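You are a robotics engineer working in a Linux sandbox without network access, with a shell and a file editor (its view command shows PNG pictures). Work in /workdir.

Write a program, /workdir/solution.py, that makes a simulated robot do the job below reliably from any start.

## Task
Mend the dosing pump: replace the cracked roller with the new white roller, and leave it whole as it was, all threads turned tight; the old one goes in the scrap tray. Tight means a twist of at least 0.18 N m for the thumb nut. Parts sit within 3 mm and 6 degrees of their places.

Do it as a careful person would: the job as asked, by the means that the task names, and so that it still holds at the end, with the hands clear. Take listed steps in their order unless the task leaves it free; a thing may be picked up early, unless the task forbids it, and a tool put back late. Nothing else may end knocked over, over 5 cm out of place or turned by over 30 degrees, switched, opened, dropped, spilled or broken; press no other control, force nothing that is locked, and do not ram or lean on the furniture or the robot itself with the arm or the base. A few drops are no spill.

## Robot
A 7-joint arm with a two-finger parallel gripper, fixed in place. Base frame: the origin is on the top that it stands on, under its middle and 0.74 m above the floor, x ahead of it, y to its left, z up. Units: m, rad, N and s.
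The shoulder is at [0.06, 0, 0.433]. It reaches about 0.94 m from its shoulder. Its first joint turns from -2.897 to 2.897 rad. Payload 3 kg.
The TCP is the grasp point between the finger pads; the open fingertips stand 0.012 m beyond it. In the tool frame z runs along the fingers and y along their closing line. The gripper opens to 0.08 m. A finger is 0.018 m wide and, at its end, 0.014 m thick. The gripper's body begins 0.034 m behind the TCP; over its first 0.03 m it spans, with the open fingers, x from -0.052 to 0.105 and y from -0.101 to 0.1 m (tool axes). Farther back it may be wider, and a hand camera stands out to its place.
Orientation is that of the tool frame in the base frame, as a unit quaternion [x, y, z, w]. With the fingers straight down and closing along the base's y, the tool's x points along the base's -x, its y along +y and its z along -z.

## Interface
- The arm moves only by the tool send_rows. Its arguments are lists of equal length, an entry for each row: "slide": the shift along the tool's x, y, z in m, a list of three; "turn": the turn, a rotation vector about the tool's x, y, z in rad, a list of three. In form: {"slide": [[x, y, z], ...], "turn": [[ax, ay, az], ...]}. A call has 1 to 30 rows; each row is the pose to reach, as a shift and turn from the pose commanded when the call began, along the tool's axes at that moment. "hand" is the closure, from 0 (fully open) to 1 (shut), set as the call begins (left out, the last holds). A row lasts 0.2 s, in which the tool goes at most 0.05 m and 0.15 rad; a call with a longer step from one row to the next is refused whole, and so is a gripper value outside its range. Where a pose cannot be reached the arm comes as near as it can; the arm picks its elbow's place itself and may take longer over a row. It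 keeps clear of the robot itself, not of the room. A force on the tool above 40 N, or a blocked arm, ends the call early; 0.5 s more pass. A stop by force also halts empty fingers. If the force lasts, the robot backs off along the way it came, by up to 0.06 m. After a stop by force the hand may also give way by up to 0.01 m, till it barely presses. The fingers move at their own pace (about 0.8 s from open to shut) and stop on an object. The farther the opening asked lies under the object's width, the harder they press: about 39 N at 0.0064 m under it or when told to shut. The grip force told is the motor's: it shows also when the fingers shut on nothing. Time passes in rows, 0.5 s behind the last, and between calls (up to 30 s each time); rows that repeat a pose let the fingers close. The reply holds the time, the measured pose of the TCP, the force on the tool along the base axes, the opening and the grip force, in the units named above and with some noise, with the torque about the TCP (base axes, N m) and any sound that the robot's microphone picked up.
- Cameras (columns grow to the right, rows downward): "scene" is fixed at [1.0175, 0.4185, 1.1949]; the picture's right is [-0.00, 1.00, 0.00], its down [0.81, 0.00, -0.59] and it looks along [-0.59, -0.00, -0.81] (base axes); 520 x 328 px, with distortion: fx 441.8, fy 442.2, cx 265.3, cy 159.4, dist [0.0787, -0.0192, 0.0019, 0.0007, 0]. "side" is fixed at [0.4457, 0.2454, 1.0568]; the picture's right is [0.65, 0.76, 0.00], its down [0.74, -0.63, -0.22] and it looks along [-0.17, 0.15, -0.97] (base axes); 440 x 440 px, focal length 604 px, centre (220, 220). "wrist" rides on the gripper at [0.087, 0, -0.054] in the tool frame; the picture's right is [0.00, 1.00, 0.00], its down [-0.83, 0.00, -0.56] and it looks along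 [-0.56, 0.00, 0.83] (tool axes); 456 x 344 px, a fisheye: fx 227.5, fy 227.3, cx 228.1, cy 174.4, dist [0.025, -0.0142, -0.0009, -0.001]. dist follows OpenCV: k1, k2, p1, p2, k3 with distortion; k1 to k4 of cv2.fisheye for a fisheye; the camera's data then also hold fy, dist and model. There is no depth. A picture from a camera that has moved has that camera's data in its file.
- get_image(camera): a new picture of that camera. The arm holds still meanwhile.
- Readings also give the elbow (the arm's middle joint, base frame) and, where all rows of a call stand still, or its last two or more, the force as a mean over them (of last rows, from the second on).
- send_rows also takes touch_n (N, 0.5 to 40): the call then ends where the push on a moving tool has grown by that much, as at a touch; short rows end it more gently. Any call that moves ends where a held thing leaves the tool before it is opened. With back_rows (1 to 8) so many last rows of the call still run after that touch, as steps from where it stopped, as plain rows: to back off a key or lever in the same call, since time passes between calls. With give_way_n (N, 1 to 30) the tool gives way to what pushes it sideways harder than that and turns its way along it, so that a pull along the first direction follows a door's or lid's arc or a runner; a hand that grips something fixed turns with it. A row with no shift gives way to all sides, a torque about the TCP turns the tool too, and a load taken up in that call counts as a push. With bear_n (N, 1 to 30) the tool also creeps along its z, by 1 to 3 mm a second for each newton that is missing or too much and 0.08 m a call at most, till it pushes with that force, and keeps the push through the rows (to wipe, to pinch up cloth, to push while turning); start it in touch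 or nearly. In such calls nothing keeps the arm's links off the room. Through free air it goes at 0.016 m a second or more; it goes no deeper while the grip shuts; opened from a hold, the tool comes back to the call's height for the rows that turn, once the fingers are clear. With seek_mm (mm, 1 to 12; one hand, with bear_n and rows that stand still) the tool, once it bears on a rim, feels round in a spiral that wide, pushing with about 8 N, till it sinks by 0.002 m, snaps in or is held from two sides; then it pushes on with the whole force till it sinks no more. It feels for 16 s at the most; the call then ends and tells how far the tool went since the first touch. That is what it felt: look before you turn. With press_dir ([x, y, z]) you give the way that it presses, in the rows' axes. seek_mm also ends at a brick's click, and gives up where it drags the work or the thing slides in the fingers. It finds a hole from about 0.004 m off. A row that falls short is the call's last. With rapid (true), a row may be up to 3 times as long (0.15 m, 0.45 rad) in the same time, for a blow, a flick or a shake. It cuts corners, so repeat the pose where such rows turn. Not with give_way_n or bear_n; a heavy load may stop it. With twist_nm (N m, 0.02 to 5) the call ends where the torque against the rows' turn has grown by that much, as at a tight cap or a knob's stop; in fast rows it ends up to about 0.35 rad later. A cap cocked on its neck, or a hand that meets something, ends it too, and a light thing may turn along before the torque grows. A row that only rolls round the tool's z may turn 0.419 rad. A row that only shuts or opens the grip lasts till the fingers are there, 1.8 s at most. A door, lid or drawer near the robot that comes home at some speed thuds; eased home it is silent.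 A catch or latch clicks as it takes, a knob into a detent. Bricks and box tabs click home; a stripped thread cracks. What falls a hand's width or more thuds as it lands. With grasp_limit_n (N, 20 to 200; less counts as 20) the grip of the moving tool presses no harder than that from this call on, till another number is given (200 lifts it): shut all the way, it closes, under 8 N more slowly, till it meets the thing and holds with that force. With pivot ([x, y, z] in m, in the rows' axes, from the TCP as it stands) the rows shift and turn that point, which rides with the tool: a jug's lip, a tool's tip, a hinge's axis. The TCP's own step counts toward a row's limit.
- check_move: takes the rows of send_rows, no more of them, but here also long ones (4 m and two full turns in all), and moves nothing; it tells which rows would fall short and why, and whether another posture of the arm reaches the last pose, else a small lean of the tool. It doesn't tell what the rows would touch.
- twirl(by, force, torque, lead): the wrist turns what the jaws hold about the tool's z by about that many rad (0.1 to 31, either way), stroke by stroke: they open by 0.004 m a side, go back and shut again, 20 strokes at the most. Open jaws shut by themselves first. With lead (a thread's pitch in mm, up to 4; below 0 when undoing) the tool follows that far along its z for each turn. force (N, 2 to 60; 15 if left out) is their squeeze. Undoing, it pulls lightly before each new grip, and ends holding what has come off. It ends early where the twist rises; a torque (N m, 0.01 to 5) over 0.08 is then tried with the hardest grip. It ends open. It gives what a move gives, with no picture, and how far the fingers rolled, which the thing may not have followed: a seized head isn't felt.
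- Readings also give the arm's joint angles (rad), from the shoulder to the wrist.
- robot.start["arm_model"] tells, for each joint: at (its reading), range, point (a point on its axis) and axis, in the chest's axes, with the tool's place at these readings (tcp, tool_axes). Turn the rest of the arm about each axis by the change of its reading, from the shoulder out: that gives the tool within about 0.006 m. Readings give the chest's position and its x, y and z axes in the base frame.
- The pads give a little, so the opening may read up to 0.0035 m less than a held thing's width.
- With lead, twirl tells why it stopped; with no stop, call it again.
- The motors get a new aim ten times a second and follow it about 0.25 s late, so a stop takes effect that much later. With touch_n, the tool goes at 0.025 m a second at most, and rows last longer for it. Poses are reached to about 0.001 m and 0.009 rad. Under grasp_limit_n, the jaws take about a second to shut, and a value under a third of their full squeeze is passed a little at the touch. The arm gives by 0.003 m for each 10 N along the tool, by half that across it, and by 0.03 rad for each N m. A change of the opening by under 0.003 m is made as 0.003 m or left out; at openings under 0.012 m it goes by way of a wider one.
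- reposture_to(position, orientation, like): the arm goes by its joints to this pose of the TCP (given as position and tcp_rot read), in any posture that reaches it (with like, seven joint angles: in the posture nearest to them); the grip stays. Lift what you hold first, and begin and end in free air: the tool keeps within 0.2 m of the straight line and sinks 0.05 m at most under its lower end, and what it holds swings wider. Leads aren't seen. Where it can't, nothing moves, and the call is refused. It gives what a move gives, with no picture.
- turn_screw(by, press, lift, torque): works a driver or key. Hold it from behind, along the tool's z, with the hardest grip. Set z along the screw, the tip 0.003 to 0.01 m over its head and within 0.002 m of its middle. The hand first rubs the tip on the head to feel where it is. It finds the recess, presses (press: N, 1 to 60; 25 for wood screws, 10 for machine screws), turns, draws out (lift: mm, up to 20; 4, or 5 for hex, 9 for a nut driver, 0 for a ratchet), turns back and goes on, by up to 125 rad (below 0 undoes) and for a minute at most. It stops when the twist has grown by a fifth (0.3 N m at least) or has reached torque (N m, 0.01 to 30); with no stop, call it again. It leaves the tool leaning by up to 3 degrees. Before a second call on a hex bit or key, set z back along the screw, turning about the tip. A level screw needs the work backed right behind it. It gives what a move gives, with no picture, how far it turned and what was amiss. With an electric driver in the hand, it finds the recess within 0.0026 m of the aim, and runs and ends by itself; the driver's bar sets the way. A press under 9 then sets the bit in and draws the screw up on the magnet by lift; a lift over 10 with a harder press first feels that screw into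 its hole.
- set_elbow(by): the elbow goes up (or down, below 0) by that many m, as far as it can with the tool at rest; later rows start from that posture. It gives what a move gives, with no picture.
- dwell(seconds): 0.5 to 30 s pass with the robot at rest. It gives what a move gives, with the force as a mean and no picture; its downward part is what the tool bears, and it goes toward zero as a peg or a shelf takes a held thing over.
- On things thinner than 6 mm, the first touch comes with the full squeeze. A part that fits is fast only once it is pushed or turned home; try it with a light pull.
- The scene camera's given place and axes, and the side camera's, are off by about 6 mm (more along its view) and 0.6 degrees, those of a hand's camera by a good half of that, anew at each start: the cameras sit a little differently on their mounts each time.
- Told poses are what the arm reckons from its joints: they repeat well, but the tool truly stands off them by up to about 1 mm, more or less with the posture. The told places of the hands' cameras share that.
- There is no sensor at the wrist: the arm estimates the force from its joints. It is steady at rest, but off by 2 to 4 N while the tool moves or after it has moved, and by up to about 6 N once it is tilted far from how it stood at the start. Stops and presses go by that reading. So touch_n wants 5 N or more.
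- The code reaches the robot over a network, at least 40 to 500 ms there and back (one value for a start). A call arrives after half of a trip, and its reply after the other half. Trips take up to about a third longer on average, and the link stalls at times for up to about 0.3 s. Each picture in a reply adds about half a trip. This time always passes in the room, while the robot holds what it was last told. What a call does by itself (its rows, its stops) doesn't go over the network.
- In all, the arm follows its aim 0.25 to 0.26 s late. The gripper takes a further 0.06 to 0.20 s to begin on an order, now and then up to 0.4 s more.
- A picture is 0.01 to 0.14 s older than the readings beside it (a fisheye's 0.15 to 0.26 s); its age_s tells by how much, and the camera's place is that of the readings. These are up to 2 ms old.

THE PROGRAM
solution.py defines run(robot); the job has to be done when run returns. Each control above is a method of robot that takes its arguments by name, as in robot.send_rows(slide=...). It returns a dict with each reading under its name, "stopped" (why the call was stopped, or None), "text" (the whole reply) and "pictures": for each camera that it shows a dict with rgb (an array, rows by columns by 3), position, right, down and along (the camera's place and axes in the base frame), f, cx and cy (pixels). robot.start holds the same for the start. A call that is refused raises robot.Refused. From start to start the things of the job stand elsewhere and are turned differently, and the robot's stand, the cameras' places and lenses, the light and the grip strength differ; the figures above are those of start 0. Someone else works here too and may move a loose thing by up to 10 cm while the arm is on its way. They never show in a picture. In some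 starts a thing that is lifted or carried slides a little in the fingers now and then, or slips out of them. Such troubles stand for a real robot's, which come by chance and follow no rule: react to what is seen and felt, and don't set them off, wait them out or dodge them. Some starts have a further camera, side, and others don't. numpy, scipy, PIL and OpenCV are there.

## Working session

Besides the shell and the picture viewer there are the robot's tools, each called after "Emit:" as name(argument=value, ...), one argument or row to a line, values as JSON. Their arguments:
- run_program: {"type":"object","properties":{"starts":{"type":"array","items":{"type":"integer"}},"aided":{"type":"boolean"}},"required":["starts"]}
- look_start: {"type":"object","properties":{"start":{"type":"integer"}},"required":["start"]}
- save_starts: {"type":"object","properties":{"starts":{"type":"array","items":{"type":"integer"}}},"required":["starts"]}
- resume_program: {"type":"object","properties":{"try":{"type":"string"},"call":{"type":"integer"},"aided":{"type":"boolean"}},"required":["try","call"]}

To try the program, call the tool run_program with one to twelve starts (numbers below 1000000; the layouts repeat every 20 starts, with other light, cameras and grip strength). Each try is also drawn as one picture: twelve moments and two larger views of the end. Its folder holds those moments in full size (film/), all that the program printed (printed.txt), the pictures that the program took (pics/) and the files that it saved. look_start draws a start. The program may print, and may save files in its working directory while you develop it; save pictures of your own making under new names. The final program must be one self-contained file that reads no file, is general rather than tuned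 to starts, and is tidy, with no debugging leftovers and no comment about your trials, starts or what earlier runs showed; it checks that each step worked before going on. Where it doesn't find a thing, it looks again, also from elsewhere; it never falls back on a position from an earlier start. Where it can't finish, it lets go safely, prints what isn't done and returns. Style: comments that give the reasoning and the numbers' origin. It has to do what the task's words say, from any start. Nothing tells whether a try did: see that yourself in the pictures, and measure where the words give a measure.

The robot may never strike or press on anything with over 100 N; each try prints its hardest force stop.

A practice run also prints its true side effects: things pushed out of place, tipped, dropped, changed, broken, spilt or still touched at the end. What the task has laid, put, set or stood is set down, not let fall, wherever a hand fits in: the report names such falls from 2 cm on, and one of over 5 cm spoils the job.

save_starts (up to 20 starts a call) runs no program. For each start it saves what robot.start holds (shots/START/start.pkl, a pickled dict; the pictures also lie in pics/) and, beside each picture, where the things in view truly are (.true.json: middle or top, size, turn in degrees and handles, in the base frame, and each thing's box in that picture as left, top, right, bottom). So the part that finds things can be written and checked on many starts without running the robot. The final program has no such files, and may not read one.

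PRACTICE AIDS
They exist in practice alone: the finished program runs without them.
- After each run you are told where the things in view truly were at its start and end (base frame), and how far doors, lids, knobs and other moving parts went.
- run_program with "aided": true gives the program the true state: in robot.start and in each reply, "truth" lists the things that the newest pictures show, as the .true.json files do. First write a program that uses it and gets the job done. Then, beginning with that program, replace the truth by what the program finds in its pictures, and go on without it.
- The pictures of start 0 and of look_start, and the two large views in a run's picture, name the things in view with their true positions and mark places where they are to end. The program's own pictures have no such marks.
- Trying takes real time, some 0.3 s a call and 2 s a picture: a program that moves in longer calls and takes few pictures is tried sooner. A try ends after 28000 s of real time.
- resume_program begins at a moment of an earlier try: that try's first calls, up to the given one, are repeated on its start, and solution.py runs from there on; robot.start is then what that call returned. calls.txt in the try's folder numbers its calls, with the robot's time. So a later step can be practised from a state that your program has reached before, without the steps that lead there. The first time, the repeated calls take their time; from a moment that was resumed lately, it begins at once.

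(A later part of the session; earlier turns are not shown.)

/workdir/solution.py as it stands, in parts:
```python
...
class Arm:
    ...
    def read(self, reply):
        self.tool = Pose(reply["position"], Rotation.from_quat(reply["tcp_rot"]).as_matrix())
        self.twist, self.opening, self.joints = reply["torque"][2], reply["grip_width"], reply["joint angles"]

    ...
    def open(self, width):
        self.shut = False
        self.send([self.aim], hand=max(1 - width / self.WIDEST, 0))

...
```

View /workdir/v/m.png

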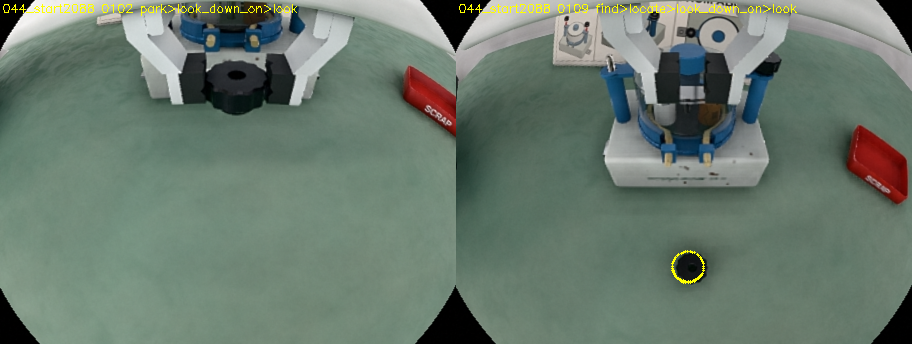

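Emit:
run_program(
  starts=[5000,5103,5206,5307,5410,5511,5612,5713,5814,5916,6017,6119],
  aided=false,
)

```text
start 5000: the program ran to its end; ended at 923 s after 537 calls; force stops 0; side effects: none; picture: runs/045_start5000/film.png
truly, at the start (base frame, m): white roller middle [0.156, 0.438, 0.073], turned 45.0 degrees; white roller middle [0.167, 0.398, 0.073], turned 45.0 degrees; white roller middle [0.24, 0.587, 0.013], turned 134.0 degrees; roller spider middle [0.169, 0.425, 0.095], turned 45.0 degrees; pump cover middle [0.173, 0.421, 0.098], turned 45.0 degrees; thumb nut middle [0.127, 0.374, 0.119], turned 45.0 degrees; thumb nut middle [0.22, 0.467, 0.119], turned 45.0 degrees; cracked roller middle [0.197, 0.427, 0.073], turned 45.0 degrees; scrap tray top [0.427, 0.557, 0.004], turned -102.0 degrees; scrap tray middle [0.427, 0.557, 0.011], turned -102.0 degrees
truly, at the end (base frame, m): white roller middle [0.156, 0.438, 0.073], turned 45.0 degrees; white roller middle [0.167, 0.398, 0.073], turned 45.0 degrees; white roller middle [0.196, 0.427, 0.073], turned -153.0 degrees; roller spider middle [0.169, 0.426, 0.095], turned 45.0 degrees; pump cover middle [0.173, 0.421, 0.098], turned 45.0 degrees; thumb nut middle [0.127, 0.374, 0.119], turned -42.0 degrees; thumb nut middle [0.22, 0.467, 0.119], turned 143.0 degrees; cracked roller middle [0.426, 0.556, 0.017], turned -11.0 degrees; scrap tray top [0.427, 0.557, 0.004], turned -102.0 degrees; scrap tray middle [0.427, 0.557, 0.011], turned -102.0 degrees
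While trying to put the cover on: it isn't where it was.
The pump is mended, both nuts are tight and the cracked roller is in the tray.

start 5103: the program ran to its end; ended at 1212 s after 663 calls; force stops 0; side effects: none; picture: runs/045_start5103/film.png
truly, at the start (base frame, m): white roller middle [0.156, 0.579, 0.073], turned 45.0 degrees; white roller middle [0.167, 0.539, 0.073], turned 45.0 degrees; white roller middle [0.272, 0.744, 0.013], turned 174.0 degrees; roller spider middle [0.169, 0.566, 0.095], turned 45.0 degrees; pump cover middle [0.173, 0.562, 0.098], turned 45.0 degrees; thumb nut middle [0.127, 0.515, 0.119], turned 45.0 degrees; thumb nut middle [0.22, 0.609, 0.119], turned 45.0 degrees; cracked roller middle [0.197, 0.568, 0.073], turned 45.0 degrees; scrap tray top [0.412, 0.65, 0.004], turned -15.0 degrees; pump leaflet middle [-0.074, 0.648, 0.133], turned 56.0 degrees
truly, at the end (base frame, m): white roller middle [0.156, 0.579, 0.073], turned 45.0 degrees; white roller middle [0.167, 0.539, 0.073], turned 45.0 degrees; white roller middle [0.197, 0.569, 0.073], turned -132.0 degrees; roller spider middle [0.169, 0.567, 0.095], turned 45.0 degrees; pump cover middle [0.174, 0.562, 0.098], turned 45.0 degrees; thumb nut middle [0.127, 0.515, 0.119], turned -46.0 degrees; thumb nut middle [0.22, 0.609, 0.119], turned 133.0 degrees; cracked roller middle [0.414, 0.65, 0.014], turned 48.0 degrees; scrap tray top [0.412, 0.65, 0.004], turned -15.0 degrees; scrap tray middle [0.412, 0.65, 0.011], turned -15.0 degrees
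While trying to take the left thumb nut off: it slipped out of the fingers.
While trying to put the cracked roller in the tray: it slipped out of the fingers.
While trying to put the cracked roller in the tray: it slipped out of the fingers.
While trying to put the cracked roller in the tray: it isn't where it was.
While trying to put the cover on: it isn't where it was.
The pump is mended, both nuts are tight and the cracked roller is in the tray.

start 5206: the program ran to its end; ended at 964 s after 538 calls; force stops 0; side effects: none; picture: runs/045_start5206/film.png
truly, at the start (base frame, m): white roller middle [0.156, 0.438, 0.073], turned 45.0 degrees; white roller middle [0.167, 0.398, 0.073], turned 45.0 degrees; white roller middle [0.359, 0.416, 0.013], turned 175.0 degrees; roller spider middle [0.169, 0.425, 0.095], turned 45.0 degrees; pump cover middle [0.173, 0.421, 0.098], turned 45.0 degrees; thumb nut middle [0.127, 0.374, 0.119], turned 45.0 degrees; thumb nut middle [0.22, 0.467, 0.119], turned 45.0 degrees; cracked roller middle [0.197, 0.427, 0.073], turned 45.0 degrees; scrap tray top [0.351, 0.597, 0.004], turned -99.0 degrees; pump leaflet middle [-0.068, 0.595, 0.133], turned 56.0 degrees
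truly, at the end (base frame, m): white roller middle [0.156, 0.438, 0.073], turned 45.0 degrees; white roller middle [0.167, 0.398, 0.073], turned 45.0 degrees; white roller middle [0.197, 0.427, 0.073], turned -130.0 degrees; roller spider middle [0.169, 0.426, 0.095], turned 45.0 degrees; pump cover middle [0.173, 0.421, 0.098], turned 45.0 degrees; thumb nut middle [0.127, 0.374, 0.119], turned -61.0 degrees; thumb nut middle [0.22, 0.467, 0.119], turned -47.0 degrees; cracked roller middle [0.351, 0.597, 0.017], turned -9.0 degrees; scrap tray top [0.351, 0.597, 0.004], turned -99.0 degrees; scrap tray middle [0.351, 0.597, 0.011], turned -99.0 degrees; pump leaflet middle [-0.068, 0.595, 0.133], turned 56.0 degrees
The pump is mended, both nuts are tight and the cracked roller is in the tray.

start 5307: the program ran to its end; ended at 1000 s after 549 calls; force stops 1, the hardest at 40 N; side effects: none; picture: runs/045_start5307/film.png
truly, at the start (base frame, m): white roller middle [0.298, 0.508, 0.073], turned 45.0 degrees; white roller middle [0.308, 0.468, 0.073], turned 45.0 degrees; white roller middle [0.476, 0.548, 0.013], turned -166.0 degrees; roller spider middle [0.31, 0.496, 0.095], turned 45.0 degrees; pump cover middle [0.315, 0.491, 0.098], turned 45.0 degrees; thumb nut middle [0.268, 0.445, 0.119], turned 45.0 degrees; thumb nut middle [0.361, 0.538, 0.119], turned 45.0 degrees; cracked roller middle [0.338, 0.498, 0.073], turned 45.0 degrees; scrap tray top [0.509, 0.691, 0.004], turned -115.0 degrees; pump leaflet middle [0.138, 0.578, 0.133], turned 38.0 degrees
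truly, at the end (base frame, m): white roller middle [0.298, 0.508, 0.073], turned 45.0 degrees; white roller middle [0.308, 0.468, 0.073], turned 45.0 degrees; white roller middle [0.338, 0.497, 0.073], turned -113.0 degrees; roller spider middle [0.311, 0.496, 0.095], turned 45.0 degrees; pump cover middle [0.315, 0.492, 0.098], turned 45.0 degrees; thumb nut middle [0.268, 0.445, 0.119], turned -76.0 degrees; thumb nut middle [0.361, 0.538, 0.119], turned 127.0 degrees; cracked roller middle [0.475, 0.676, 0.017], turned 96.0 degrees; scrap tray top [0.504, 0.693, 0.004], turned -115.0 degrees; scrap tray middle [0.504, 0.693, 0.011], turned -115.0 degrees; pump leaflet middle [0.138, 0.578, 0.133], turned 38.0 degrees
While trying to screw the right thumb nut on tight: it isn't where it was.
The pump is mended, both nuts are tight and the cracked roller is in the tray.

start 5410: the program ran to its end; ended at 1078 s after 539 calls; force stops 0; side effects: none; picture: runs/045_start5410/film.png
truly, at the start (base frame, m): white roller middle [0.57, 0.149, 0.073], turned 0.0 degrees; white roller middle [0.549, 0.113, 0.073], turned 0.0 degrees; white roller middle [0.679, 0.044, 0.013], turned -12.0 degrees; roller spider middle [0.57, 0.131, 0.095], turned 0.0 degrees; pump cover middle [0.57, 0.125, 0.098], turned 0.0 degrees; thumb nut middle [0.504, 0.125, 0.119], turned 0.0 degrees; thumb nut middle [0.636, 0.125, 0.119], turned 0.0 degrees; cracked roller middle [0.591, 0.113, 0.073], turned 0.0 degrees; scrap tray top [0.672, -0.066, 0.004], turned -171.0 degrees
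truly, at the end (base frame, m): white roller middle [0.57, 0.149, 0.073], turned 0.0 degrees; white roller middle [0.549, 0.113, 0.073], turned 0.0 degrees; white roller middle [0.591, 0.113, 0.073], turned 23.0 degrees; roller spider middle [0.571, 0.131, 0.095], turned 0.0 degrees; pump cover middle [0.57, 0.125, 0.098], turned 0.0 degrees; thumb nut middle [0.504, 0.125, 0.119], turned -100.0 degrees; thumb nut middle [0.636, 0.125, 0.119], turned -97.0 degrees; cracked roller middle [0.671, -0.067, 0.017], turned -54.0 degrees; scrap tray top [0.672, -0.066, 0.004], turned -171.0 degrees; scrap tray middle [0.672, -0.066, 0.011], turned -171.0 degrees
The pump is mended, both nuts are tight and the cracked roller is in the tray.

start 5511: the program ran to its end; ended at 946 s after 560 calls; force stops 0; side effects: none; picture: runs/045_start5511/film.png
truly, at the start (base frame, m): white roller middle [0.579, -0.227, 0.073], turned -45.0 degrees; white roller middle [0.539, -0.238, 0.073], turned -45.0 degrees; white roller middle [0.662, -0.322, 0.013], turned 91.0 degrees; roller spider middle [0.567, -0.239, 0.095], turned -45.0 degrees; pump cover middle [0.562, -0.244, 0.098], turned -45.0 degrees; thumb nut middle [0.516, -0.197, 0.119], turned -45.0 degrees; thumb nut middle [0.609, -0.29, 0.119], turned -45.0 degrees; cracked roller middle [0.568, -0.267, 0.073], turned -45.0 degrees; scrap tray top [0.767, -0.485, 0.004], turned -18.0 degrees
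truly, at the end (base frame, m): white roller middle [0.579, -0.227, 0.073], turned -45.0 degrees; white roller middle [0.539, -0.238, 0.073], turned -45.0 degrees; white roller middle [0.569, -0.267, 0.073], turned 64.0 degrees; roller spider middle [0.566, -0.239, 0.095], turned -45.0 degrees; pump cover middle [0.563, -0.244, 0.098], turned -45.0 degrees; thumb nut middle [0.516, -0.197, 0.119], turned -145.0 degrees; thumb nut middle [0.609, -0.29, 0.119], turned -142.0 degrees; cracked roller middle [0.75, -0.452, 0.017], turned 9.0 degrees; scrap tray top [0.77, -0.48, 0.004], turned -18.0 degrees; scrap tray middle [0.77, -0.48, 0.011], turned -18.0 degrees; pump leaflet middle [0.765, -0.127, 0.133], turned -44.0 degrees
The pump is mended, both nuts are tight and the cracked roller is in the tray.

start 5612: the program ran to its end; ended at 1022 s after 581 calls; force stops 0; side effects: none; picture: runs/045_start5612/film.png
truly, at the start (base frame, m): white roller middle [0.192, 0.473, 0.073], turned 45.0 degrees; white roller middle [0.202, 0.433, 0.073], turned 45.0 degrees; white roller middle [0.345, 0.537, 0.013], turned -139.0 degrees; roller spider middle [0.204, 0.46, 0.095], turned 45.0 degrees; pump cover middle [0.209, 0.456, 0.098], turned 45.0 degrees; thumb nut middle [0.162, 0.409, 0.119], turned 45.0 degrees; thumb nut middle [0.255, 0.503, 0.119], turned 45.0 degrees; cracked roller middle [0.232, 0.462, 0.073], turned 45.0 degrees; scrap tray top [0.439, 0.395, 0.004], turned 139.0 degrees; scrap tray middle [0.439, 0.395, 0.011], turned 139.0 degrees
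truly, at the end (base frame, m): white roller middle [0.192, 0.473, 0.073], turned 45.0 degrees; white roller middle [0.202, 0.433, 0.073], turned 45.0 degrees; white roller middle [0.232, 0.462, 0.073], turned -122.0 degrees; roller spider middle [0.205, 0.46, 0.095], turned 45.0 degrees; pump cover middle [0.209, 0.456, 0.098], turned 45.0 degrees; thumb nut middle [0.162, 0.409, 0.119], turned -168.0 degrees; thumb nut middle [0.255, 0.503, 0.119], turned -16.0 degrees; cracked roller middle [0.438, 0.395, 0.017], turned -49.0 degrees; scrap tray top [0.439, 0.395, 0.004], turned 139.0 degrees; scrap tray middle [0.439, 0.395, 0.011], turned 139.0 degrees
While trying to take the left thumb nut off: it slipped out of the fingers.
While trying to take the right thumb nut off: it slipped out of the fingers.
The pump is mended, both nuts are tight and the cracked roller is in the tray.

start 5713: the program ran to its end; ended at 1019 s after 524 calls; force stops 0; side effects: none; picture: runs/045_start5713/film.png
truly, at the start (base frame, m): white roller middle [0.121, 0.473, 0.073], turned 45.0 degrees; white roller middle [0.132, 0.433, 0.073], turned 45.0 degrees; white roller middle [0.3, 0.588, 0.013], turned -67.0 degrees; roller spider middle [0.134, 0.46, 0.095], turned 45.0 degrees; pump cover middle [0.138, 0.456, 0.098], turned 45.0 degrees; thumb nut middle [0.091, 0.409, 0.119], turned 45.0 degrees; thumb nut middle [0.185, 0.503, 0.119], turned 45.0 degrees; cracked roller middle [0.161, 0.462, 0.073], turned 45.0 degrees; scrap tray top [0.32, 0.723, 0.004], turned 85.0 degrees; pump leaflet middle [-0.075, 0.516, 0.133], turned 41.0 degrees
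truly, at the end (base frame, m): white roller middle [0.121, 0.473, 0.073], turned 45.0 degrees; white roller middle [0.132, 0.433, 0.073], turned 45.0 degrees; white roller middle [0.161, 0.462, 0.073], turned -12.0 degrees; roller spider middle [0.134, 0.461, 0.095], turned 45.0 degrees; pump cover middle [0.138, 0.456, 0.098], turned 45.0 degrees; thumb nut middle [0.091, 0.409, 0.119], turned 126.0 degrees; thumb nut middle [0.185, 0.503, 0.119], turned -47.0 degrees; cracked roller middle [0.32, 0.723, 0.017], turned -5.0 degrees; scrap tray top [0.32, 0.723, 0.004], turned 85.0 degrees; scrap tray middle [0.32, 0.723, 0.011], turned 85.0 degrees
The pump is mended, both nuts are tight and the cracked roller is in the tray.

start 5814: the program ran to its end; ended at 946 s after 549 calls; force stops 0; side effects: none; picture: runs/045_start5814/film.png
truly, at the start (base frame, m): white roller middle [0.227, 0.508, 0.073], turned 45.0 degrees; white roller middle [0.238, 0.468, 0.073], turned 45.0 degrees; white roller middle [0.203, 0.356, 0.013], turned 150.0 degrees; roller spider middle [0.24, 0.496, 0.095], turned 45.0 degrees; pump cover middle [0.244, 0.491, 0.098], turned 45.0 degrees; thumb nut middle [0.197, 0.445, 0.119], turned 45.0 degrees; thumb nut middle [0.291, 0.538, 0.119], turned 45.0 degrees; cracked roller middle [0.267, 0.498, 0.073], turned 45.0 degrees; scrap tray top [0.45, 0.655, 0.004], turned -64.0 degrees
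truly, at the end (base frame, m): white roller middle [0.227, 0.508, 0.073], turned 45.0 degrees; white roller middle [0.238, 0.468, 0.073], turned 45.0 degrees; white roller middle [0.268, 0.498, 0.073], turned -128.0 degrees; roller spider middle [0.239, 0.495, 0.095], turned 45.0 degrees; pump cover middle [0.244, 0.492, 0.098], turned 45.0 degrees; thumb nut middle [0.197, 0.445, 0.119], turned -54.0 degrees; thumb nut middle [0.291, 0.538, 0.119], turned -31.0 degrees; cracked roller middle [0.45, 0.656, 0.017], turned 26.0 degrees; scrap tray top [0.45, 0.655, 0.004], turned -64.0 degrees; scrap tray middle [0.45, 0.655, 0.011], turned -64.0 degrees; pump leaflet middle [0.119, 0.689, 0.133], turned 38.0 degrees
While trying to put the cover on: it isn't where it was.
The pump is mended, both nuts are tight and the cracked roller is in the tray.

start 5916: the program ran to its end; ended at 998 s after 529 calls; force stops 0; side effects: none; picture: runs/045_start5916/film.png
truly, at the start (base frame, m): white roller middle [0.121, 0.473, 0.073], turned 45.0 degrees; white roller middle [0.132, 0.433, 0.073], turned 45.0 degrees; white roller middle [0.318, 0.585, 0.013], turned -163.0 degrees; roller spider middle [0.134, 0.46, 0.095], turned 45.0 degrees; pump cover middle [0.138, 0.456, 0.098], turned 45.0 degrees; thumb nut middle [0.091, 0.409, 0.119], turned 45.0 degrees; thumb nut middle [0.185, 0.503, 0.119], turned 45.0 degrees; cracked roller middle [0.161, 0.462, 0.073], turned 45.0 degrees; scrap tray top [0.412, 0.519, 0.004], turned 58.0 degrees; scrap tray middle [0.412, 0.519, 0.011], turned 58.0 degrees
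truly, at the end (base frame, m): white roller middle [0.121, 0.473, 0.073], turned 45.0 degrees; white roller middle [0.132, 0.433, 0.073], turned 45.0 degrees; white roller middle [0.161, 0.462, 0.073], turned -109.0 degrees; roller spider middle [0.133, 0.461, 0.095], turned 45.0 degrees; pump cover middle [0.139, 0.457, 0.098], turned 45.0 degrees; thumb nut middle [0.091, 0.409, 0.119], turned 120.0 degrees; thumb nut middle [0.185, 0.503, 0.119], turned -53.0 degrees; cracked roller middle [0.413, 0.52, 0.017], turned -5.0 degrees; scrap tray top [0.412, 0.519, 0.004], turned 58.0 degrees; scrap tray middle [0.412, 0.519, 0.011], turned 58.0 degrees
The pump is mended, both nuts are tight and the cracked roller is in the tray.

start 6017: the program ran to its end; ended at 998 s after 531 calls; force stops 0; side effects: none; picture: runs/045_start6017/film.png
truly, at the start (base frame, m): white roller middle [0.52, 0.299, 0.073], turned 0.0 degrees; white roller middle [0.499, 0.263, 0.073], turned 0.0 degrees; white roller middle [0.37, 0.254, 0.013], turned 73.0 degrees; roller spider middle [0.52, 0.281, 0.095], turned 0.0 degrees; pump cover middle [0.52, 0.275, 0.098], turned 0.0 degrees; thumb nut middle [0.454, 0.275, 0.119], turned 0.0 degrees; thumb nut middle [0.586, 0.275, 0.119], turned 0.0 degrees; cracked roller middle [0.541, 0.263, 0.073], turned 0.0 degrees; scrap tray top [0.67, 0.096, 0.004], turned -92.0 degrees; scrap tray middle [0.67, 0.096, 0.011], turned -92.0 degrees; pump leaflet middle [0.394, 0.479, 0.133], turned 9.0 degrees
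truly, at the end (base frame, m): white roller middle [0.52, 0.299, 0.073], turned 0.0 degrees; white roller middle [0.499, 0.263, 0.073], turned 0.0 degrees; white roller middle [0.541, 0.263, 0.073], turned 172.0 degrees; roller spider middle [0.52, 0.281, 0.095], turned 0.0 degrees; pump cover middle [0.52, 0.274, 0.098], turned 0.0 degrees; thumb nut middle [0.454, 0.275, 0.119], turned -104.0 degrees; thumb nut middle [0.586, 0.275, 0.119], turned -92.0 degrees; cracked roller middle [0.67, 0.096, 0.017], turned -2.0 degrees; scrap tray top [0.67, 0.096, 0.004], turned -92.0 degrees; scrap tray middle [0.67, 0.096, 0.011], turned -92.0 degrees
While trying to put the cover on: it isn't where it was.
The pump is mended, both nuts are tight and the cracked roller is in the tray.

start 6119: the program ran to its end; ended at 950 s after 549 calls; force stops 0; side effects: none; picture: runs/045_start6119/film.png
truly, at the start (base frame, m): white roller middle [0.402, -0.191, 0.073], turned -45.0 degrees; white roller middle [0.362, -0.202, 0.073], turned -45.0 degrees; white roller middle [0.368, -0.073, 0.013], turned -116.0 degrees; roller spider middle [0.39, -0.204, 0.095], turned -45.0 degrees; pump cover middle [0.385, -0.208, 0.098], turned -45.0 degrees; thumb nut middle [0.339, -0.162, 0.119], turned -45.0 degrees; thumb nut middle [0.432, -0.255, 0.119], turned -45.0 degrees; cracked roller middle [0.392, -0.232, 0.073], turned -45.0 degrees; scrap tray top [0.525, -0.37, 0.004], turned 129.0 degrees; scrap tray middle [0.525, -0.37, 0.011], turned 129.0 degrees; pump leaflet middle [0.545, -0.042, 0.133], turned -49.0 degrees
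truly, at the end (base frame, m): white roller middle [0.402, -0.191, 0.073], turned -45.0 degrees; white roller middle [0.362, -0.202, 0.073], turned -45.0 degrees; white roller middle [0.392, -0.232, 0.073], turned -81.0 degrees; roller spider middle [0.39, -0.204, 0.095], turned -45.0 degrees; pump cover middle [0.386, -0.208, 0.098], turned -46.0 degrees; thumb nut middle [0.339, -0.162, 0.119], turned -155.0 degrees; thumb nut middle [0.432, -0.255, 0.119], turned -137.0 degrees; cracked roller middle [0.525, -0.371, 0.017], turned -96.0 degrees; scrap tray top [0.525, -0.37, 0.004], turned 129.0 degrees; scrap tray middle [0.525, -0.37, 0.011], turned 129.0 degrees; pump leaflet middle [0.545, -0.042, 0.133], turned -49.0 degrees
The pump is mended, both nuts are tight and the cracked roller is in the tray.
```

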